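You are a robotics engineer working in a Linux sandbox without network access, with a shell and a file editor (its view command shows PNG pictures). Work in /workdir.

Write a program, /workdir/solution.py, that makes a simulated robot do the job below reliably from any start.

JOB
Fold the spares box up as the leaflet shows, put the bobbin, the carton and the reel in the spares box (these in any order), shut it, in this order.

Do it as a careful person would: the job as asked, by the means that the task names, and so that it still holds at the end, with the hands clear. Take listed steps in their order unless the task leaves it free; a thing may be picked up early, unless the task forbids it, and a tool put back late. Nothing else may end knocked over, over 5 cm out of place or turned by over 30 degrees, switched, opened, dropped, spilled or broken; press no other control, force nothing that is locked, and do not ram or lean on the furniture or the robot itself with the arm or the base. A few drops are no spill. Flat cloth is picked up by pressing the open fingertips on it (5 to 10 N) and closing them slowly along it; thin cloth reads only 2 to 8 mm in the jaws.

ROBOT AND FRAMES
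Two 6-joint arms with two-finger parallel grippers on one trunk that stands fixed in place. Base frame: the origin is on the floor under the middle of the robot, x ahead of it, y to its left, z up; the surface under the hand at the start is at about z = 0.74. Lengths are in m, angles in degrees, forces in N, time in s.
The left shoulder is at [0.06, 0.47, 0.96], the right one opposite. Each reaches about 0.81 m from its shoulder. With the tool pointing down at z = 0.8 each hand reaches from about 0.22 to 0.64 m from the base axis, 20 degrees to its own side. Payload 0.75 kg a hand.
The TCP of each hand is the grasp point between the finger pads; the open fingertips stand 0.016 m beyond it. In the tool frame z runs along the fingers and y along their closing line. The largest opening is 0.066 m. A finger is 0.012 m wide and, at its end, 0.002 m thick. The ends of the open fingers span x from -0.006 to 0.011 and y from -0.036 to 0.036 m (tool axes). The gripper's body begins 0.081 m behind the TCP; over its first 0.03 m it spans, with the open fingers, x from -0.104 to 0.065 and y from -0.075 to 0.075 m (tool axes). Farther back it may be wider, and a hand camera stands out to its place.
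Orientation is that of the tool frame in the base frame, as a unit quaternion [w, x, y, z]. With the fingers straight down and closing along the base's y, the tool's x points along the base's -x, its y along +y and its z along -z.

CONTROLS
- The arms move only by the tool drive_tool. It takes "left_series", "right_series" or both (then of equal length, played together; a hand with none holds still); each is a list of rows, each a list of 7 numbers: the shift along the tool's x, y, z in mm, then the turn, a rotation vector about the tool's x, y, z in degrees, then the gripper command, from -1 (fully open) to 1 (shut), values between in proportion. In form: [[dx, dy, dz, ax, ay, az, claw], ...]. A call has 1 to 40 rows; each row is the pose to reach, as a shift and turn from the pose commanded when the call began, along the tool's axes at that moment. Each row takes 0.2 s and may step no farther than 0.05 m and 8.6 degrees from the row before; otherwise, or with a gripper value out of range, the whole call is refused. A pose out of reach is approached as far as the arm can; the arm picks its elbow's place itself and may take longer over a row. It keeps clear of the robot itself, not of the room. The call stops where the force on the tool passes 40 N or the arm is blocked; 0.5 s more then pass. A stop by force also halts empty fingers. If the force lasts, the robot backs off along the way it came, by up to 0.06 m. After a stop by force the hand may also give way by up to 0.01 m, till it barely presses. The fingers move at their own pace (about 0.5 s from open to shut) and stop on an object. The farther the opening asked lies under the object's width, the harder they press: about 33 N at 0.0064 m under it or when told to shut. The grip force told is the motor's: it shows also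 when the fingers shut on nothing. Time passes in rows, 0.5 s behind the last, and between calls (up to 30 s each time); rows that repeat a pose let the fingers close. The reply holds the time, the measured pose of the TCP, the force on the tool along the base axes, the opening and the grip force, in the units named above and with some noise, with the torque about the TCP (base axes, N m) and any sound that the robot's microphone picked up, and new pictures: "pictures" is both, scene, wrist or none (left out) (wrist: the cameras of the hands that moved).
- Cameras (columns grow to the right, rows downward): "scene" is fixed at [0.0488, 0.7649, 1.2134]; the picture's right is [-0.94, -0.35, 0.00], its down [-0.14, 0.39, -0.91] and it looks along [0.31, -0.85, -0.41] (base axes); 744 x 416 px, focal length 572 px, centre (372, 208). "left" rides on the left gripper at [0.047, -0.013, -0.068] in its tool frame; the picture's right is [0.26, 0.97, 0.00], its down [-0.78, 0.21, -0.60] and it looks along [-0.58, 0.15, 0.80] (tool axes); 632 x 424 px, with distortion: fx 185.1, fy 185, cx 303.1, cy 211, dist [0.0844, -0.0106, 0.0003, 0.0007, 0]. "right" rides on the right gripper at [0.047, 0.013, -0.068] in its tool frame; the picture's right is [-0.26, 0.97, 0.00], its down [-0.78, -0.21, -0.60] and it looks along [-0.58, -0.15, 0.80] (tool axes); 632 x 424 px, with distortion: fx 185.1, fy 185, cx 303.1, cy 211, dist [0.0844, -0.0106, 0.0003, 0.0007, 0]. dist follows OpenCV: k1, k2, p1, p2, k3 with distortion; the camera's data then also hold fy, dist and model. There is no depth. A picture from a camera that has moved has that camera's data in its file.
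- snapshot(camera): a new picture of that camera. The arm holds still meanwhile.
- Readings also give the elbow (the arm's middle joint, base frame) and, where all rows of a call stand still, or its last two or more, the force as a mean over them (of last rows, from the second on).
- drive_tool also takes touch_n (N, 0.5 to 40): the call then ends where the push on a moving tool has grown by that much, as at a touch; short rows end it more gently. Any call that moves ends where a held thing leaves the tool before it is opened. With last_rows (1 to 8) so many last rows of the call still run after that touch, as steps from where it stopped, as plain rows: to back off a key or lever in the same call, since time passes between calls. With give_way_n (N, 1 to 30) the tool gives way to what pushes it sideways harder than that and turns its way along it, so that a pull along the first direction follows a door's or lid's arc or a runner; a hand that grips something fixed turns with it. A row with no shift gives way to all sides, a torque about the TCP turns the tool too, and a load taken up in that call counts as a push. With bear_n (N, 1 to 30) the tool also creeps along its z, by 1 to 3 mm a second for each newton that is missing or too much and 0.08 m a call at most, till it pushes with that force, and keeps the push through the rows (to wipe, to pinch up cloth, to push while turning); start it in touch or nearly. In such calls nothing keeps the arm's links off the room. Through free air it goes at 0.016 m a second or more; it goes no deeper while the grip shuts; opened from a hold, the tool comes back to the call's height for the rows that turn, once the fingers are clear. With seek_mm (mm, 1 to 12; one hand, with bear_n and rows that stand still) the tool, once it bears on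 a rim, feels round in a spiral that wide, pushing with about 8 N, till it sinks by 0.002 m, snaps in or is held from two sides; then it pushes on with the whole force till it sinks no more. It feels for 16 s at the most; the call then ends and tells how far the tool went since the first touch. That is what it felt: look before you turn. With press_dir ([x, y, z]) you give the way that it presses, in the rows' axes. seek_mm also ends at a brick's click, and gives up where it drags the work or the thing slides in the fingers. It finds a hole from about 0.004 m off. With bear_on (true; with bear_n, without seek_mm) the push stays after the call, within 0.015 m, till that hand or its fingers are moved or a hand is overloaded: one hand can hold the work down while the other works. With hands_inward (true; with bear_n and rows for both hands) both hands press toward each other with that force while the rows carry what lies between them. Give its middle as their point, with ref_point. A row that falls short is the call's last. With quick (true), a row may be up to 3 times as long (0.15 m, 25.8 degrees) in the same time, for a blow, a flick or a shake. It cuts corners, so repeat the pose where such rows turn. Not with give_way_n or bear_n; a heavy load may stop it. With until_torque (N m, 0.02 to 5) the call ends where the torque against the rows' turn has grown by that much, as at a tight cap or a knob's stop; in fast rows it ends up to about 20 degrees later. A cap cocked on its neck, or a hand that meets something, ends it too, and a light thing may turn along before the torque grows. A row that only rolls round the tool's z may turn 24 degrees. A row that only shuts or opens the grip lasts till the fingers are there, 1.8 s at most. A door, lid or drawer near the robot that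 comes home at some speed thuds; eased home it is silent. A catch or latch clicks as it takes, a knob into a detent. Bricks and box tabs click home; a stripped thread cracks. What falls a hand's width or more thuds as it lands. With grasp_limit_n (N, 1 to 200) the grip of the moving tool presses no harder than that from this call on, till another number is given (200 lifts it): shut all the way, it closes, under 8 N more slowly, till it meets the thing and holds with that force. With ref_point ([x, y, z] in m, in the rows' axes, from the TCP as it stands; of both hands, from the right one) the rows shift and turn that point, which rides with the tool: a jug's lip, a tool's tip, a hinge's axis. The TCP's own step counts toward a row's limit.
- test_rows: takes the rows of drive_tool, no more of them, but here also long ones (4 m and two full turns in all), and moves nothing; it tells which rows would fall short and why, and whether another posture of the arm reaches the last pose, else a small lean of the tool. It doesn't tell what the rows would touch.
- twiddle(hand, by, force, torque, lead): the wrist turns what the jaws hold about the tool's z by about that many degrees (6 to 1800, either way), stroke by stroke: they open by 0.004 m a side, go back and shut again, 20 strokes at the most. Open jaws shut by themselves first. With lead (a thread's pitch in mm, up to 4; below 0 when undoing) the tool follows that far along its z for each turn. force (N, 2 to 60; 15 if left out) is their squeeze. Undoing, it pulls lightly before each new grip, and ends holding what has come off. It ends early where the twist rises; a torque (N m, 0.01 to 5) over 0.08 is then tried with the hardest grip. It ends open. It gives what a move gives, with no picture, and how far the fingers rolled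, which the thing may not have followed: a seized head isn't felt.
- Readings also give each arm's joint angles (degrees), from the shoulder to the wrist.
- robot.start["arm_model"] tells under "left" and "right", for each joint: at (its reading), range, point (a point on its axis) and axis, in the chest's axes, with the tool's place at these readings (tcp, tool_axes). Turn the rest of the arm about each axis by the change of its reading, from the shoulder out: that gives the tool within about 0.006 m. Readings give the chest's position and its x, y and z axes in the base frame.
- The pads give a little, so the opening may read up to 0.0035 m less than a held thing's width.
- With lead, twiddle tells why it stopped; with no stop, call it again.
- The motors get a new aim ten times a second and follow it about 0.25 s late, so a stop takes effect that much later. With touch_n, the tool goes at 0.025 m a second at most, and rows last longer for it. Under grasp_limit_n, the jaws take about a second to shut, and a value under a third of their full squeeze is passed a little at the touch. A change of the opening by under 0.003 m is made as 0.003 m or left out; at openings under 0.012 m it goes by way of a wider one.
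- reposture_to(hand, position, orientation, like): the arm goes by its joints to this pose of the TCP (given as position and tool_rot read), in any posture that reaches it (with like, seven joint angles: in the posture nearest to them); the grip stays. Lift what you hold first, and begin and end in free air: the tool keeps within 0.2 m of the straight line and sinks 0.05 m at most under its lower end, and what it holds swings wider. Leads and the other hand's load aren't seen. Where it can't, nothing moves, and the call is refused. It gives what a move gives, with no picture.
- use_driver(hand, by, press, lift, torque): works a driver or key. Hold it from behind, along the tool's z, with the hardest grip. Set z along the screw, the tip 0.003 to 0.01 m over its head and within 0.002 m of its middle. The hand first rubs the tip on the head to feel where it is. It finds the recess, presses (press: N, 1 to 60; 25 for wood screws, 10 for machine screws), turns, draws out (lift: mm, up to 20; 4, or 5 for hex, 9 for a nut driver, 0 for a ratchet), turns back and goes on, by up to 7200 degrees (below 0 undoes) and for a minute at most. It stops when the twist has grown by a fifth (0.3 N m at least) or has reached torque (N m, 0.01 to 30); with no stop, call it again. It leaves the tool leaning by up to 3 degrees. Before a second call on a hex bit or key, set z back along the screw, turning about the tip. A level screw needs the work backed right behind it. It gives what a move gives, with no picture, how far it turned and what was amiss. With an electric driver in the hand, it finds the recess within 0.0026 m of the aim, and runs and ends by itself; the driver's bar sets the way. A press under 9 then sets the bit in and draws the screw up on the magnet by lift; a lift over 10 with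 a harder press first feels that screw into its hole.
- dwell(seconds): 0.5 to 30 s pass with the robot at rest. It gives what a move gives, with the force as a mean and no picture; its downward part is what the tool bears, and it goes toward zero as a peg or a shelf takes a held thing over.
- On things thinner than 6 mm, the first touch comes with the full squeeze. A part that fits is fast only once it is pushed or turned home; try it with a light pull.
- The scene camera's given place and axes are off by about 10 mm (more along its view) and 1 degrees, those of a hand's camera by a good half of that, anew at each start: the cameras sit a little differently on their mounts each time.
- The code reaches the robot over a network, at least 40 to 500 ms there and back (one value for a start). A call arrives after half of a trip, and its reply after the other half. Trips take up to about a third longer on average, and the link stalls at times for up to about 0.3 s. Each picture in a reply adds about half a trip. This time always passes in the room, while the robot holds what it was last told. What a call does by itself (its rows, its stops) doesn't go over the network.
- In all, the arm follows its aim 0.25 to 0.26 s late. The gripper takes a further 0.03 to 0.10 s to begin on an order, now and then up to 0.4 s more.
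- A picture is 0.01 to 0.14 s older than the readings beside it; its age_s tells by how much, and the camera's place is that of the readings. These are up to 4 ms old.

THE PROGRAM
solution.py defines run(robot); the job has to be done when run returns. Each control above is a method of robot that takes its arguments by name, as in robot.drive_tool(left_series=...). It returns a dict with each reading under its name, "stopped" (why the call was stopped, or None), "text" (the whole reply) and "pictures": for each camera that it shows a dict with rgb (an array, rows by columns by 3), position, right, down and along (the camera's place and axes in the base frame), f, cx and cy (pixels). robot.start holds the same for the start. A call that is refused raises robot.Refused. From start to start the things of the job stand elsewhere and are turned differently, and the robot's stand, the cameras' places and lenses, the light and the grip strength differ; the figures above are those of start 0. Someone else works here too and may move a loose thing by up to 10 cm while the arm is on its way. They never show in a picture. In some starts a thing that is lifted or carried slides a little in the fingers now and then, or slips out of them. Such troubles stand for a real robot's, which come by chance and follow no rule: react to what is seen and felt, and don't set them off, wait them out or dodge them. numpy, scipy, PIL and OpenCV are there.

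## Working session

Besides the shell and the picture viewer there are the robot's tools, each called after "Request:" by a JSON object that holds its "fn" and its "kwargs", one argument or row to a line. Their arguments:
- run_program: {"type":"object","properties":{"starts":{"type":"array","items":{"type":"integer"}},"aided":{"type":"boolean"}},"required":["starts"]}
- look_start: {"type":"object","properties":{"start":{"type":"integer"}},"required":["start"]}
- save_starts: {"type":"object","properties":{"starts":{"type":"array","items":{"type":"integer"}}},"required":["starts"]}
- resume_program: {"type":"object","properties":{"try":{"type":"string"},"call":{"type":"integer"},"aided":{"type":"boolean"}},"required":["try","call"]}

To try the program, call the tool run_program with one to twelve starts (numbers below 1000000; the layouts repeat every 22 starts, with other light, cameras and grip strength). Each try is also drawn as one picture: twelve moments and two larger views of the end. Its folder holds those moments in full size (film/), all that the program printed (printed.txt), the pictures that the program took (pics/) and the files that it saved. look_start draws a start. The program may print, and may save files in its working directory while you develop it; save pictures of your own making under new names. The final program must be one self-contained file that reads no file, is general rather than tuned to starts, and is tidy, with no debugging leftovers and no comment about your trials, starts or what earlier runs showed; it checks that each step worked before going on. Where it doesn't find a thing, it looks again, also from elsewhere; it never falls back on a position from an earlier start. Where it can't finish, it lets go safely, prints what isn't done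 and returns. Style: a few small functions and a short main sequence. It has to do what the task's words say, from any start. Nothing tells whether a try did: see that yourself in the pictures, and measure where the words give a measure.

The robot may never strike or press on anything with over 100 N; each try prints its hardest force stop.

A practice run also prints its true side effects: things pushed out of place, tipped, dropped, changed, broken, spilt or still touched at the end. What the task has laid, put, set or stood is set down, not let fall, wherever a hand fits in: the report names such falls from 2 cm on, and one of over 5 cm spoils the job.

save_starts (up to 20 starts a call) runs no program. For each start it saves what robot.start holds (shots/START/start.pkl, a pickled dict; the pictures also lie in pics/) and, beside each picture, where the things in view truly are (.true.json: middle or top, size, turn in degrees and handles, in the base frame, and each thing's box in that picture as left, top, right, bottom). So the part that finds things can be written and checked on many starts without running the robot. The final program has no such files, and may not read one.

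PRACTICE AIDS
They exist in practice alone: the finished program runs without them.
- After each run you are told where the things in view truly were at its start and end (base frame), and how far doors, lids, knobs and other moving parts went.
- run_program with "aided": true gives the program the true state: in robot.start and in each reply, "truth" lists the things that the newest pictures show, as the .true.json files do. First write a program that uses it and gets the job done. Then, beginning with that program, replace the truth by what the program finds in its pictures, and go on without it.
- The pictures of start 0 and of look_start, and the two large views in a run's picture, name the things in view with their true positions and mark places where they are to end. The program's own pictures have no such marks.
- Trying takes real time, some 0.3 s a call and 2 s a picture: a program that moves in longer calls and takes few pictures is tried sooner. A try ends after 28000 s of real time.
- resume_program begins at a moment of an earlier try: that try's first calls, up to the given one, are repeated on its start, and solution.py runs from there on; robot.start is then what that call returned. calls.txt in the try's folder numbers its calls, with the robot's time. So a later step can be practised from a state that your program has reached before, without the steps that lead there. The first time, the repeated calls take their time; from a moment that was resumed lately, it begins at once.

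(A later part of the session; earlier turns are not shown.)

Request:
{"fn": "resume_program", "kwargs": {
  "try": "035_start20",
  "call": 132,
  "aided": true
}}

```text
start 20: the program ran to its end; ended at 402 s after 33 calls; force stops 0; side effects: none; picture: runs/037_start20/film.png
truly, at the start (base frame, m): spares box middle [0.359, 0.026, 0.741], turned -101.0 degrees; bobbin middle [0.453, 0.191, 0.749], turned -82.0 degrees; spares box inside top [0.361, 0.025, 0.743], turned -101.0 degrees; carton middle [0.53, 0.168, 0.748], turned 8.0 degrees; reel middle [0.463, -0.172, 0.749], turned -161.0 degrees; spares box left side middle [0.378, 0.123, 0.741], turned to -0.0 degrees (shut 90.0, open 0.0); spares box left front ear middle [0.288, 0.14, 0.741], turned to -0.0 degrees (shut 90.0, open 0.0); spares box left back ear middle [0.465, 0.106, 0.741], turned to 0.0 degrees (shut 90.0, open 0.0); spares box right side middle [0.341, -0.072, 0.741], turned to -0.0 degrees (shut 90.0, open 0.0); spares box front wall middle [0.272, 0.042, 0.741], turned to -0.0 degrees (shut 90.0, open 0.0); spares box right back ear middle [0.428, -0.088, 0.741], turned to 0.0 degrees (shut 90.0, open 0.0); spares box back wall middle [0.447, 0.009, 0.741], turned to -0.0 degrees (shut 90.0, open 0.0); spares box right front ear middle [0.251, -0.055, 0.741], turned to -0.0 degrees (shut 90.0, open 0.0); spares box wall top middle [0.246, 0.047, 0.741], turned to -0.0 degrees (shut 90.0, open 0.0); spares box left lid wing middle [0.549, 0.08, 0.741], turned to 0.0 degrees (shut 90.0, open 0.0); spares box inner wall middle [0.221, 0.052, 0.741], turned to 0.0 degrees (shut 90.0, open 0.0)
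truly, at the end (base frame, m): spares box middle [0.348, -0.012, 0.741], turned -93.0 degrees; bobbin middle [0.453, 0.191, 0.749], turned -82.0 degrees; spares box inside top [0.35, -0.012, 0.743], turned -93.0 degrees; carton middle [0.53, 0.168, 0.748], turned 8.0 degrees; reel middle [0.462, -0.169, 0.749], turned -162.0 degrees; spares box lid middle [0.355, -0.012, 0.784], turned to 94.8 degrees (shut 90.0, open 0.0); spares box wall top middle [0.285, -0.008, 0.787], turned to 84.1 degrees (shut 90.0, open 0.0); spares box right lid wing middle [0.349, -0.081, 0.768], turned to 100.0 degrees (shut 90.0, open 0.0); spares box right back ear middle [0.408, -0.066, 0.764], turned to 89.4 degrees (shut 90.0, open 0.0); spares box right side middle [0.344, -0.088, 0.764], turned to 89.8 degrees (shut 90.0, open 0.0); spares box back wall middle [0.416, -0.016, 0.764], turned to 87.4 degrees (shut 90.0, open 0.0); spares box inner wall middle [0.289, -0.008, 0.765], turned to 95.0 degrees (shut 90.0, open 0.0); spares box lid flap middle [0.293, -0.008, 0.764], turned to 84.9 degrees (shut 90.0, open 0.0); spares box front wall middle [0.281, -0.008, 0.764], turned to 89.4 degrees (shut 90.0, open 0.0); spares box left lid wing middle [0.357, 0.057, 0.768], turned to 100.8 degrees (shut 90.0, open 0.0); spares box left side middle [0.353, 0.065, 0.764], turned to 89.7 degrees (shut 90.0, open 0.0)
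truly, parts that move: spares box left side turns from 90 (shut) to 0 (open) degrees: -0 at the start, -0 to 89.8 on the way, 89.7 at the end; spares box left front ear turns from 90 (shut) to 0 (open) degrees: -0 at the start, -0 to 90.2 on the way, 90.2 at the end; spares box left back ear turns from 90 (shut) to 0 (open) degrees: 0 at the start, 0 to 94 on the way, 94 at the end; spares box right side turns from 90 (shut) to 0 (open) degrees: -0 at the start, -0 to 90 on the way, 89.8 at the end; spares box front wall turns from 90 (shut) to 0 (open) degrees: -0 at the start, -0 to 90.6 on the way, 89.4 at the end; spares box right back ear turns from 90 (shut) to 0 (open) degrees: 0 at the start, 0 to 91.6 on the way, 89.4 at the end; spares box back wall turns from 90 (shut) to 0 (open) degrees: -0 at the start, -0 to 90.7 on the way, 87.4 at the end; spares box right front ear turns from 90 (shut) to 0 (open) degrees: -0 at the start, -0 to 89.6 on the way, 89.6 at the end
6 r e=[-2  3 -3] F=[-6 -1  3] w=0  
135 grip l e=[-1 -1  1] F=[-4  5  9] w=8 r e=[-4  5 -5] F=[-6 -3  3] w=0  
136 under r e=[-1  1 -4] F=[-6 -7  3] w=0  
137 bw r e=[-3 -1 -6] F=[ 9  2 -4] w=0 box [1 0] 1 tilt0 RBE=86 BW=43 
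138 bw r e=[ -5  -1 -11] F=[ 8  2 -6] w=0 box [2 0] 1 tilt1 BW=53 
139 bw r e=[-2 -1 -9] F=[ 1 -2 -6] w=0 box [3 0] 2 tilt2 RBE=88 lid=3 BW=64 
140 bw r e=[-2  0 -7] F=[ 0  0 -3] w=0 box [2 0] 1 tilt2 lid=6 BW=77 
141 bw r e=[ 0  1 -2] F=[-6 -4  1] w=0 box [ 1 -2] 0 tilt2 RBE=90 BW=89 
142 bw r e=[ 3 -2 -4] F=[10  3 -1] w=0 box [ 0 -3] -1 tilt2 lid=9 BW=91 
143 bw r e=[ 4 -2  0] F=[11  3 -1] w=0 box [-1 -4] -2 tilt2 lid=20 RBE=92 
144 bw r e=[2 0 1] F=[7 4 0] w=0 box [-2 -4] -1 tilt1 lid=44 
145 dwell l e=[-2 -4  1] F=[-3  3  8] w=8 r e=[0 0 2] F=[4 2 0] w=0 box [-2 -5] -1 tilt0  
146 back r e=[-1  3 -2] F=[-9 -5  1] w=0 box [-2 -5] -1 tilt0 lid=25 RBE=87 BW=52 
147 off l e=[-1  0  0] F=[ 3 -5 -4] w=26 box [-2 -3] -2 tilt0 LFE=90 IW=96 
148 fly l e=[-1 -1  0] F=[-1  6  1] w=0  
149 pin l e=[ 0 -1  2] F=[-5  5 24] w=0 r e=[-1  2 -5] F=[ 2  1 -3] w=0 box [-5  2] -1 tilt0 FW=91 
150 lid r e=[-3  1 -7] F=[11  5 -4] w=0 box [-5  2] -1 tilt0 BW=63 
151 lid r e=[-2  1 -6] F=[10  5 -2] w=0 box [-5  1] -1 tilt0 lid=28 RBE=89 BW=80 
152 lid r e=[-1  1 -3] F=[ 8  5 -2] w=0 box [-5  1] -1 tilt0 lid=32 BW=90 
153 lid r e=[-1  2  0] F=[ 8  5 -1] w=0 box [-5  1] -1 tilt0 lid=47 
154 tuck r e=[2 1 2] F=[8 4 2] w=0 l e=[-1 -1  2] F=[-2  1  6] w=0 box [-5  1] -1 tilt0 FW=89 LF=78 
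155 tuck r e=[5 2 5] F=[9 4 3] w=0 l e=[ 1 -1  1] F=[-5  8 18] w=0 box [-5  1] -1 tilt0 lid=43 LF=100 
156 lid r e=[1 3 5] F=[ 5 -1  6] w=0 l e=[ 0 -1  2] F=[ 1 -6 13] w=0 box [-5  1] -1 tilt0 LF=105 lid=55 
157 lid r e=[-5  1 -3] F=[3 2 5] w=0 l e=[-1 -1  2] F=[ 0 -6 11] w=0 box [-5  1] -1 tilt0 LF=107 lid=75 
158 lid r e=[-7  0 -9] F=[3 2 4] w=0 l e=[-2  0  2] F=[-2 -1 13] w=0 box [-5  1] -2 tilt0 LF=92 FW=91 lid=89 
159 over l e=[-1 -2 -1] F=[-3  8  1] w=0 box [-6  1] -2 tilt0 FW=89 
160 press r e=[-6  0 -6] F=[3 1 9] w=0 l e=[-1  3 -5] F=[-1 -1 12] w=0 box [-6  1] -2 tilt0 lid=93 
161 dwell l e=[-1  3 -5] F=[-2 -1 13] w=0 r e=[-5  0 -5] F=[ 3 -1 10] w=0 box [-6  1] -2 tilt0  
162 off r e=[-4  3 -2] F=[ 0  0 -3] w=0 box [-6  1] -2 tilt0 LF=85 RFE=90 
163 off l e=[ 0  1 -2] F=[-1  2 -4] w=0 box [-6  2] -2 tilt0 lid=95 BW=87 
164 dwell l e=[1 0 3] F=[ 2 -1 -3] w=0 r e=[-2  4  2] F=[ 1  1 -2] w=0 box [-6  2] -2 tilt0  
165  l e=[1 0 1] F=[ 0  1 -3] w=0 box [-6  2] -2 tilt0
```

```bash
cd /workdir && ls && cat src/a_head.py src/b_arm.py
```

```text
dev
last
mk
pics
runs
sheet.py
shots
solution.py
src
start0
v
import cv2
import numpy as np
from scipy.spatial.transform import Rotation

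X, Y, Z = np.eye(3)
LEFT, RIGHT = 1, -1
NAME = {LEFT: "left", RIGHT: "right"}
BENCH = 740.0
WIDE = 66.0


class Trouble(Exception):
    """A step did not work and cannot be put right."""


def turn(vector):
    return Rotation.from_rotvec(vector, degrees=True).as_matrix()


def turn_of(matrix):
    return Rotation.from_matrix(matrix).as_rotvec(degrees=True)


def unit(vector):
    return np.asarray(vector, float) / np.linalg.norm(vector)


def cos(degrees):
    return np.cos(np.radians(degrees))


def sin(degrees):
    return np.sin(np.radians(degrees))


class Arm:
    """One arm: its kinematics, and rows that allow for its soft joints. Lengths in mm."""

    JOINTS = [0, 1, 3, 4, 5, 6]
    LAG = np.array([0.2, 1.0, 0.55, 0.35, 0.25, 0.35])
    SAG = np.array([0, 0.35, 0, 0, 0.2, 0])
    STIFFNESS = np.array([170, 250, 390, 70, 170, 15.0]) * 1000

    def __init__(self, side, start):
        self.name = NAME[side]
        model, chest = start["arm_model"][self.name], np.array(start["chest position"])
        self.zero = np.array(model["at"])[self.JOINTS]
        self.range = np.array(model["range"])[self.JOINTS]
        self.points = (np.array(model["point"])[self.JOINTS] + chest) * 1000
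        self.axes = np.array([unit(a) for a in np.array(model["axis"])[self.JOINTS]])
        self.tcp = (np.array(model["tcp"]) + chest) * 1000
        self.frame = turn(turn_of(np.array(model["tool_axes"]).T))
        self.offsets = np.zeros(6)
        self.heading = np.zeros(6)
        self.gap = WIDE
        self.read(start)
        self.resync()

    def forward(self, joints):
        """Place, axes and Jacobian of the tool."""
        R, t, points, axes = np.eye(3), np.zeros(3), [], []
        for point, axis, step in zip(self.points, self.axes, turn(self.axes * (joints - self.zero)[:, None])):
            points.append(R @ point + t)
            axes.append(R @ axis)
            R, t = R @ step, R @ (point - step @ point) + t
        p = R @ self.tcp + t
        return p, R @ self.frame, np.vstack([np.cross(axes, p - points).T, np.transpose(axes)])

    def inverse(self, p, R, joints):
        """Joint angles near the given ones for this pose, and whether they reach it."""
        joints, weight = np.array(joints, float), np.repeat([1, 200], 3)
        for _ in range(40):
            here, axes, J = self.forward(joints)
            miss = np.r_[p - here, np.radians(turn_of(R @ axes.T))] * weight
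            if np.abs(miss).max() < 0.02:
                break
            J = J * weight[:, None]
            step = np.degrees(np.linalg.solve(J.T @ J + np.eye(6), J.T @ miss))
            joints += step * min(1, 15 / np.abs(step).max())
        free = np.all(joints > self.range[:, 0] + 3) and np.all(joints < self.range[:, 1] - 3)
        return joints, np.abs(miss).max() < 0.3 and free and joints[2] > 25

    def read(self, reply):
        w, x, y, z = reply[self.name + "_tool_rot"]
        self.told = np.array(reply[self.name + "_position"]) * 1000, Rotation.from_quat([x, y, z, w]).as_matrix()
        self.joints = self.inverse(*self.told, np.array(reply[self.name + "_joint angles"])[self.JOINTS])[0]
        self.width = reply[self.name + "_gripper_width"] * 1000
        self.felt = np.array(reply[self.name + "_force"])

    def resync(self):
        """Takes the measured pose as the commanded one, as the robot does after a stop."""
        self.command, self.aim, self.force = self.told, self.joints + self.offsets, np.zeros(3)

    def pose(self):
        return self.forward(self.joints + self.offsets)[:2]

    def posture(self, p, R):
        """The natural joint angles for a pose."""
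        wrist = p - 200 * R[:, 2] - self.points[1]
        for roll in (0, -110, 110):
            joints = self.inverse(p, R, [np.degrees(np.arctan2(wrist[1], wrist[0])), 30, 80, 0, 70, roll])[0]
            joints[3:] = (joints[3:] + 180) % 360 - 180
            if joints[4] < 0:
                joints[3:] = (joints[3:] * [1, -1, 1] + [0, 180, 0]) % 360 - 180
            joints, ok = self.inverse(p, R, joints)
            if ok:
                return joints
        print('IK! posture', self.name, joints.round()); return joints

    def steps(self, p, R, count, pace, swing):
        """Joint angles along a straight line to a pose, or along a swing of the joints."""
        here, axes, _ = self.forward(self.aim)
        angle = turn_of(axes.T @ R)
        if swing:
            goal = self.posture(p, R)
            probe = [self.forward(joints)[:2] for joints in np.linspace(self.aim, goal, 9)]
            count = max(count, *(8 * max(np.linalg.norm(b[0] - a[0]) / 40, np.linalg.norm(turn_of(a[1].T @ b[1])) / 7.3)
                                 for a, b in zip(probe, probe[1:])))
            return np.linspace(self.aim, goal, int(np.ceil(count)) + 1)[1:]
        count = max(count, np.linalg.norm(p - here) / pace, np.linalg.norm(angle) / 7)
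        steps = [self.aim]
        for share in np.linspace(0, 1, int(np.ceil(count - 1e-3)) + 1)[1:]:
            joints, ok = self.inverse(here + (p - here) * share, axes @ turn(angle * share), steps[-1])
            if not ok:
                print('IK!', self.name, joints.round())
            steps.append(joints)
        return steps[1:]

    def plan(self, path, pace, swing):
        """Commanded poses and gaps that take the true tool through waypoints (place, axes, gap, force)."""
        commands = []
        for p, R, gap, force in path:
            steps = self.steps(p, R, max(np.linalg.norm(force - self.force) / 6, abs(gap - self.gap) / 20, 1), pace, swing)
            for done, joints in enumerate(steps, 1):
                share = done / len(steps)
                self.heading = np.clip(self.heading + (joints - self.aim) / 0.3, -1, 1)
                self.aim = joints
                torque = self.forward(joints)[2][:3].T @ (self.force + (force - self.force) * share)
                lead = self.LAG * self.heading - self.SAG + np.degrees(torque / self.STIFFNESS)
                place, axes, _ = self.forward(joints - self.offsets + lead)
                before = commands[-1] if commands else self.command
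                shift, angle = place - before[0], turn_of(before[1].T @ axes)
                parts = int(max(np.linalg.norm(shift) / 49, np.linalg.norm(angle) / 8.5)) + 1
                for part in np.arange(1, parts + 1) / parts:
                    commands.append((before[0] + shift * part, before[1] @ turn(angle * part), self.gap + (gap - self.gap) * share))
            self.gap, self.force = gap, force
        return commands

    def rows(self, commands):
        p0, R0 = self.command
        self.command = commands[-1][:2]
        return [np.r_[R0.T @ (p - p0), turn_of(R0.T @ R), np.clip(1 - 2 * gap / WIDE, -1, 1)].tolist() for p, R, gap in commands]
```

```bash
cd /workdir && cat dev/h.py dev/ops.py
```

```text
MOCK=False
import re, pickle, os, time
np.set_printoptions(precision=1, suppress=True, linewidth=170)
def truth(r): return {t['name'].replace('spares box ',''):t for t in r.get('truth',[])}
def angles(r): return {k:t['now'] for k,t in truth(r).items() if 'now' in t}
def short(k): return ''.join(w[0] for w in k.split()).upper() if k not in('lid',) else k
def true_frame(r):
    T=truth(r); a=[];b=[]
    for k,p in (('left side',(0,76.3)),('right side',(0,-76.3)),('front wall',(-66.4,0)),('back wall',(66.6,0))):
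        if k in T: a.append(p); b.append(T[k]['pivot'][:2])
    a=np.array(a); b=np.array(b)*1000; A=a-a.mean(0); Bb=b-b.mean(0)
    yaw=np.degrees(np.arctan2((A[:,0]*Bb[:,1]-A[:,1]*Bb[:,0]).sum(),(A*Bb).sum())); B=turn(Z*yaw)
    return np.r_[b.mean(0)-B[:2,:2]@a.mean(0),BENCH],B
class Rig:
    def __init__(s,robot):
        s.robot=robot; s.r=robot.start; s.arms={h:Arm(h,s.r) for h in NAME}; s.log=[]; s.n=0
        for h in NAME: s.arms[h].offsets=DQ[h]; s.arms[h].resync()
        if s.r['time_s']>0:
            for n,t,arms in pickle.load(open('/workdir/runs/%s/log.pkl'%RESUME,'rb')):
                s.log.append((n,t,arms))
                if abs(t-s.r['time_s'])<.06: s.arms={h:Arm.__new__(Arm) for h in NAME}; [s.arms[h].__dict__.update(arms[h]) for h in NAME]; s.n=n; break
            else: raise Exception('no state')
        s.locate()
    def locate(s):
        if not MOCK: s.o,s.B=true_frame(s.r)
        elif not hasattr(s,'o'): s.o,s.B=np.r_[s.robot.pose[:2],BENCH],turn(Z*s.robot.pose[2])
    def at(s,tip,R,gap,finger=0,force=(0,0,0)):
        R=s.B@R
        return s.o+s.B@np.array(tip,float)-R@[0,finger*gap/2,16],R,gap,s.B@np.array(force,float)
    def note(s,r,tag,hands):
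        s.r=r; s.n+=1
        for a in s.arms.values():
            a.read(r)
        if 'out of reach' in r['text']: print(r['text']); raise Exception('short')
        if r['stopped']:
            for a in s.arms.values(): a.resync()
        if MOCK:
            if s.robot.rep: print(s.n,tag,list(hands),s.robot.rep)
            return
        s.log.append((s.n,r['time_s'],{h:dict(a.__dict__) for h,a in s.arms.items()}))
        pickle.dump(s.log,open('log.pkl','wb'))
        msg=f"{s.n} {tag}"
        for h in hands:
            a=s.arms[h]; p,R=a.pose(); pa,Ra,_=a.forward(a.aim)
            msg+=f" {a.name[0]} e={(s.B.T@(p-pa)).round().astype(int)} F={(s.B.T@a.felt).round().astype(int)} w={a.width:.0f}"
        b=truth(r).get('spares box')
        if b:
            o,B=true_frame(r); d=s.B.T@(o-s.o); dy=turn_of(s.B.T@B)[2]
            if np.abs(d).max()>1.4 or abs(dy)>.9 or b['tilt']: msg+=f" box {d[:2].round().astype(int)} {dy:.0f} tilt{b['tilt']}"
        an={short(k):round(v) for k,v in angles(r).items()}; old=getattr(s,'an',{}); ch={k:v for k,v in an.items() if abs(v-old.get(k,0))>1}
        s.an={**old,**ch}
        print(msg,' '.join(f'{k}={v}' for k,v in ch.items()),r['stopped'] or '')
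        for l in r['text'].split('\n'):
            if l.strip() and not l.startswith(('time_s','left_','right_','chest','stopped','left joints','right joints','stops so')): print('   ',l[:200])
    def move(s,paths,pace=25,hold=0,tag='',swing=False,**kw):
        plans={h:s.arms[h].plan(p,pace,swing) for h,p in paths.items()}
        n=max(map(len,plans.values()))+hold
        plans={h:v+[v[-1]]*(n-len(v)) for h,v in plans.items()}
        i=0
        while i<n:
            keep={h:(s.arms[h].aim,s.arms[h].force) for h in NAME}
            s.note(s.robot.drive_tool(**{NAME[h]+'_series':s.arms[h].rows(v[i:i+40]) for h,v in plans.items()},**kw),tag,paths)
            why=s.r['stopped']
            if why and 'held thing' in why:
                for h in plans: s.arms[h].aim,s.arms[h].force=keep[h]
                i+=int(re.search(r'row (\d+)',why).group(1))
            elif why: break
            else: i+=40
    def wait(s,t): s.note(s.robot.dwell(seconds=t),'dwell',NAME)
    def snap(s,c):
        r=s.robot.snapshot(camera=c); s.n+=1; return r
DQ={RIGHT:np.array([1.06,.29,.19,-2.72,-1.47,0]),LEFT:np.array([-.27,-.18,.41,.55,-.1,0])}
def lean(side,inward,ahead=0,camera=-X):
    z=turn(Y*-ahead)@np.array([0,-side*sin(inward),-cos(inward)])
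    x=unit(camera-z*(camera@z))
    return np.column_stack([x,np.cross(z,x),z])
def fly(g,goals,z=70,tag='fly'):
    """straight up to z, then a joint swing to the goals"""
    ups={}
    for s in goals:
        a=g.arms[s]; p,R,_=a.forward(a.aim); low=(p+16*R[:,2])[2]-abs(R[2,1])*a.gap/2
        if low<BENCH+z-3: ups[s]=[(p+Z*(BENCH+z-low),R,a.gap,np.zeros(3))]
    if ups: g.move(ups,tag='up',pace=30)
    g.move({s:[w] for s,w in goals.items()},swing=True,tag=tag)
def park(g,s): return g.at((20,s*150,80),lean(s,25),0)
def hold(g,s,u=0,v=25,press=18,L=28,A=0,other=None):
    R=lean(s,L,A)
    fly(g,{s:g.at((u,s*v,70),R,0),**({-s:other} if other else {})})
    g.move({s:[g.at((u,s*v,10),R,0),g.at((u,s*v,3),R,0),g.at((u,s*v,3),R,0,force=(0,0,-press))]},hold=1,tag='hold')
def slide(g,o,yaw):
    W=lambda s,z,F=0:g.at((20,s*50,z),lean(s,30),0,force=(0,0,-F))
    fly(g,{s:W(s,40) for s in NAME})
    g.move({s:[W(s,8),W(s,3,12)] for s in NAME},hold=1,tag='press')
    o0,y0=g.o,turn_of(g.B)[2]; paths={s:[] for s in NAME}
    n=int(max(np.linalg.norm(o-o0)/9,abs(yaw-y0)/3))+1
    for k in np.linspace(0,1,n+1)[1:]:
        g.o,g.B=o0+(o-o0)*k,turn(Z*(y0+(yaw-y0)*k))
        for s in NAME: paths[s].append(W(s,3,12))
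    g.move({s:p+[W(s,3,6),W(s,3,0),W(s,20)] for s,p in paths.items()},tag='slide')
def side(g,s,wait=15):
    W=lambda v,z,F=(0,0,0):g.at((0,s*v,z),lean(s,42),WIDE,s,F)
    hold(g,-s,other=W(129,70)); g.locate()
    f,press=12,6
    for _ in range(3):
        g.move({s:[W(129,8),W(129,1),W(129,1,(0,0,-press))]},tag='down')
        g.move({s:[W(121.5,1,(0,-s*4,-press)),W(121.5,1,(0,-s*f,-press/2))]},tag='in')
        g.move({s:[W(76.3+45*cos(a),1+45*sin(a),(0,-s*f*k,2)) for a,k in ((15,1),(30,.8),(45,.4))]},tag='flick')
        if MOCK or angles(g.r)[NAME[s]+' side']>35: break
        g.move({s:[W(132,45)]},tag='back'); g.locate()
        if angles(g.r)[NAME[s]+' side']>5: break
    g.move({s:[W(129,20)]},tag='back')
    arc=lambda a,F=2:W(76.3+33*cos(a)+1.5*sin(a),1.5+33*sin(a)-1.5*cos(a),(0,-s*F*sin(a),F*cos(a)))
    g.move({s:[W(129,8),W(129,1,(0,0,-3)),W(112,1,(0,-s*2,-2))]+[arc(a) for a in range(15,136,15)]},tag='fold')
    g.wait(wait)
    g.move({s:[arc(a,0) for a in range(120,50,-15)]},tag='release')
def ear_pose(g,s,e,a,gap,z=25,shift=0,r=45):
    out=np.array([e*cos(a),-s*sin(a),0]); zz=-Z*cos(13)+out*sin(13); x=-out*cos(13)-Z*sin(13)
    return g.at(np.array([e*63.2,s*(76.3+shift),z])+r*out,np.column_stack([x,np.cross(zz,x),zz]),gap)
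def ears(g,s,top=158,which=(1,-1)):
    if len(which)>1: hold(g,-s,160,60,L=35,A=10,other=ear_pose(g,s,1,0,54,70,6))
    for e in which:
        g.locate()
        W=lambda *a:ear_pose(g,s,e,*a)
        if e<0: fly(g,{s:W(0,54,70,6)})
        g.move({s:[W(0,54,25,6),W(0,0)]},hold=1,tag='grip')
        g.move({s:[W(a,0) for a in np.linspace(0,top,24)[1:]]},hold=5,tag='ear')
        g.move({s:[W(a,0) for a in np.linspace(top,100,9)[1:]]+[W(90,30),W(90,30,70)]},tag='ear off')
def tilt(g,o,yaw):
    def W(s,gap,a=0,z=24,v=76.3):
        pivot=np.array([66.5*np.sign(a),0,1.5]); T=turn(Y*a)
        return g.at(pivot+T@(np.array([0,s*v,z])-pivot),T@lean(s,0,10),gap)
    fly(g,{s:park(g,s) for s in NAME}); g.locate()
    fly(g,{s:W(s,50,0,70,83) for s in NAME})
    g.move({s:[W(s,50,0,24,83),W(s,0)] for s in NAME},hold=1,tag='grip')
    for top in (-36,30):
        g.move({s:[W(s,0,a) for a in np.linspace(0,top,7)[1:]] for s in NAME},hold=1,tag='tilt')
        g.move({s:[W(s,0,a) for a in np.linspace(top,0,7)[1:]] for s in NAME},tag='level')
    g.o,g.B=o,turn(Z*yaw)
    g.move({s:[W(s,0)] for s in NAME},pace=10,hold=1,tag='carry')
    g.move({s:[W(s,36,0,24,80),W(s,36,0,70,82)] for s in NAME},tag='off')
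def wall_pose(g,s,gap,a=0,z=24,v=76.3,F=(0,0,0),u=0,A=10):
    pivot=np.array([66.5*np.sign(a),0,1.5]); T=turn(Y*a)
    return g.at(pivot+T@(np.array([u,s*v,z])-pivot),T@lean(s,0,A),gap,force=F)
def raise_front(g,s):
    R=turn(Z*-s*10)@lean(s,53)
    W=lambda u,v,z,F=(0,0,0):g.at((u,s*v,z),R,WIDE,s,F)
    g.locate()
    fly(g,{s:W(-130,95,70)})
    g.move({s:[W(-130,92,8),W(-130,88,3),W(-130,64,4)]},tag='under')
    def arc(a,v=60): return W(-66.4-68*cos(a)-12*sin(a),v,2+68*sin(a)-12*cos(a)*sin(a))
    g.move({s:[arc(a) for a in (15,30,45)]},tag='raise')
    g.move({s:[arc(a,55) for a in (60,75,86)]},tag='raise',hold=5)
    g.move({s:[arc(a,55) for a in (70,55,40)]+[W(-135,100,55),W(-100,130,80)]},tag='off')
def roll_front(g,s,v=38):
    def W(u,z,gap,tilt=20,F=(0,0,0)):
        R=lean(s,15,tilt,s*Y)
        return g.at((u,s*v,z),R,gap,int(np.sign(R[0,1])),F)
    g.locate()
    fly(g,{s:W(-120,120,0,12)},z=120)
    g.move({s:[W(-150,100,0,12),W(-150,54,0,12),W(-122,70,0),W(-100,80,20),W(-72,84,40)]},pace=12,tag='push')
    g.move({s:[W(-48,79,52),W(-36,66,56)]},pace=10,tag='push')
    g.move({s:[W(-29,52,56),W(-27,46,46,20,(0,0,-3))]},pace=8,tag='roll',hold=1)
    g.move({s:[W(-27,36,45,15,(0,0,-4)),W(-30,26,42,10,(0,0,-4))]},pace=8,tag='roll',hold=1)
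    g.move({s:[W(-35,18,37,4,(0,0,-4)),W(-40,11,32,0,(0,0,-4))]},pace=8,tag='roll',hold=1)
    g.move({s:[W(-52,9,17,0),W(-63.4,9,0,0)]},pace=8,tag='pinch',hold=3)
    g.move({s:[W(-48,9,30,0),W(-48,70,30,0)]},tag='off')
def panel(g,s,hinge,n,R,G=46):
    hinge=np.array(hinge,float); n=np.array(n,float); f=int(np.sign(R[:,1]@n))
    return lambda d,z,Fn=0,Fz=0,gap=G:g.at(hinge+n*d+Z*z,R,gap,f,n*Fn+Z*Fz)
def flick(g,s,W,r,name,press=6):
    for f in (12,14,10,13,12):
        g.move({s:[W(r+8,9),W(r+8,0),W(r+8,0,0,-press)]},tag='down')
        g.move({s:[W(r,0,-4,-press),W(r,0,-f,-press/2)]},tag='in')
        g.move({s:[W(r*cos(a),r*sin(a)*.85,-f*k,2*k) for a,k in ((15,1.15),(30,1),(45,.6))]},tag='flick')
        g.move({s:[W(r+10,r*.8)]},tag='back',pictures='wrist'); g.locate()
        if MOCK or angles(g.r).get(name,0)>9: break
    else: raise Exception('no flick')
    g.move({s:[W(r+8,8),W(r+6,2),W(r-2,2,-4)]+[W(r*cos(a),r*sin(a)*.78,-5*k,2*k) for a,k in ((20,1),(35,1),(50,1),(65,.8))]+[W(r*.2,r*.7,-3)]},tag='lift')
def flatten(g,s,W,r,wait):
    q=r*.72
    g.move({s:[W(q*cos(a)+2*sin(a),1.5+q*sin(a)-2*cos(a),-3*sin(a),3*cos(a),gap) for a,gap in ((80,46),(90,44),(110,40),(130,32),(150,28),(165,26))]},tag='over')
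    g.move({s:[W(-q,6,0,-6,26),W(-q,6,0,-10,26)]},tag='flat',hold=1)
    g.wait(wait)
    g.move({s:[W(-q,6,0,0,26)]+[W(q*cos(a)+2*sin(a),1.5+q*sin(a)-2*cos(a),0,0,gap) for a,gap in ((150,28),(130,32),(110,40),(85,46))]+[W(6,70,0,0,46)]},tag='release')
def flap(g,s):
    W=panel(g,s,(235,s*22,0),X,lean(s,35,-7,s*Y))
    hold(g,-s,155,-18,L=36,A=18,other=W(45,70)); g.locate()
    flick(g,s,W,36.7,'lid flap'); flatten(g,s,W,36.7,15)
def wing(g,s,u=182):
    W=panel(g,s,(u,s*72,0),s*Y,lean(s,40,6),66)
    hold(g,-s,u,14,L=24,A=10,other=W(45,70)); g.locate()
    flick(g,s,W,37,NAME[s]+' lid wing'); flatten(g,s,panel(g,s,(u,s*72,0),s*Y,lean(s,34,10)),37,3)
def grab_wall(g,s):
    def W(gap,a=0,z=25,v=76.3,F=(0,0,0)):
        pivot=np.array([66.5,0,1.5]); T=turn(Y*a)
        return g.at(pivot+T@(np.array([-15,s*v,z])-pivot),T@lean(s,0,10,X),gap,force=F)
    return W
def hook(g,s,a,b=0,gap=WIDE,F=(0,0,0),back=0):
    R=lean(s,33,0 if not b else -5,s*Y)
    if b: tip=np.array([66.6-106*sin(b)+2*cos(b),s*12,47+106*cos(b)+2*sin(b)])
    else: tip=np.array([66.6+170*cos(a)-1,s*12,1.5+170*sin(a)-19])
    return g.at(tip+X*back,R,gap,int(np.sign(R[0,1])),F)
def raise_lid(g,s,o):
    W=grab_wall(g,-s)
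    fly(g,{s:park(g,s)}); fly(g,{-s:park(g,-s)},z=90); g.locate(); fly(g,{-s:W(44,0,80)})
    g.move({-s:[W(44),W(0)]},hold=1,tag='grip')
    g.move({-s:[W(0,a) for a in np.linspace(0,50,9)[1:]]},hold=2,tag='tilt')
    g.move({-s:[W(0,a) for a in np.linspace(50,0,9)[1:]]+[W(0,F=(0,0,-5))]},tag='level'); g.locate()
    p,R,gap,F=hook(g,s,17,back=14)
    fly(g,{s:(p+Z*90,R,gap,F)})
    g.move({s:[hook(g,s,17,back=14)]+[hook(g,s,a) for a in range(17,50,8)]},pace=15,tag='hook')
    g.move({s:[hook(g,s,a) for a in range(58,91,8)]+[hook(g,s,90,back=-4)]},pace=15,tag='hook')
    g.wait(10)
    p,R,gap,F=hook(g,s,42,back=8)
    g.move({s:[hook(g,s,a) for a in range(82,41,-8)]+[(p,R,gap,F),(p+Z*80,R,gap,F)]},tag='unhook')
    fly(g,{s:park(g,s)})
    g.o,g.B=o,np.eye(3)
    g.move({-s:[W(0)]},pace=12,hold=1,tag='carry')
    g.move({-s:[W(30),W(30,z=80)]},tag='off'); g.locate()
    fly(g,{-s:park(g,-s)})
def shut(g,s):
    R=lean(-s,22,12)
    p,Rh,gap,F=hook(g,s,42,back=10)
    fly(g,{-s:g.at((-64,-s*45,80),R,0),s:(p+Z*80,Rh,gap,F)})
    g.move({-s:[g.at((-64,-s*45,52),R,0),g.at((-64,-s*45,48),R,0,force=(0,0,-14))]},hold=1,tag='pin')
    g.move({s:[hook(g,s,42,back=10)]+[hook(g,s,a) for a in range(42,91,8)]},pace=15,tag='hook')
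    for bs in ((10,20,30,40),(50,60),(66,72),(78,84)):
        g.move({s:[hook(g,s,90,b,WIDE if b<45 else 30) for b in bs]},pace=10,tag='shut',pictures='both')
    g.move({s:[hook(g,s,90,90,30),hook(g,s,90,90,30,(0,0,-12))]},pace=10,tag='press',hold=4,pictures='both')
    p,R,gap,F=hook(g,s,90,90,30)
    g.move({s:[(p+Z*k,R,gap,F) for k in (0,10,20,90)]},pace=10,tag='off',pictures='both')
    g.wait(5)
    fly(g,{s:park(g,s) for s in NAME})
```

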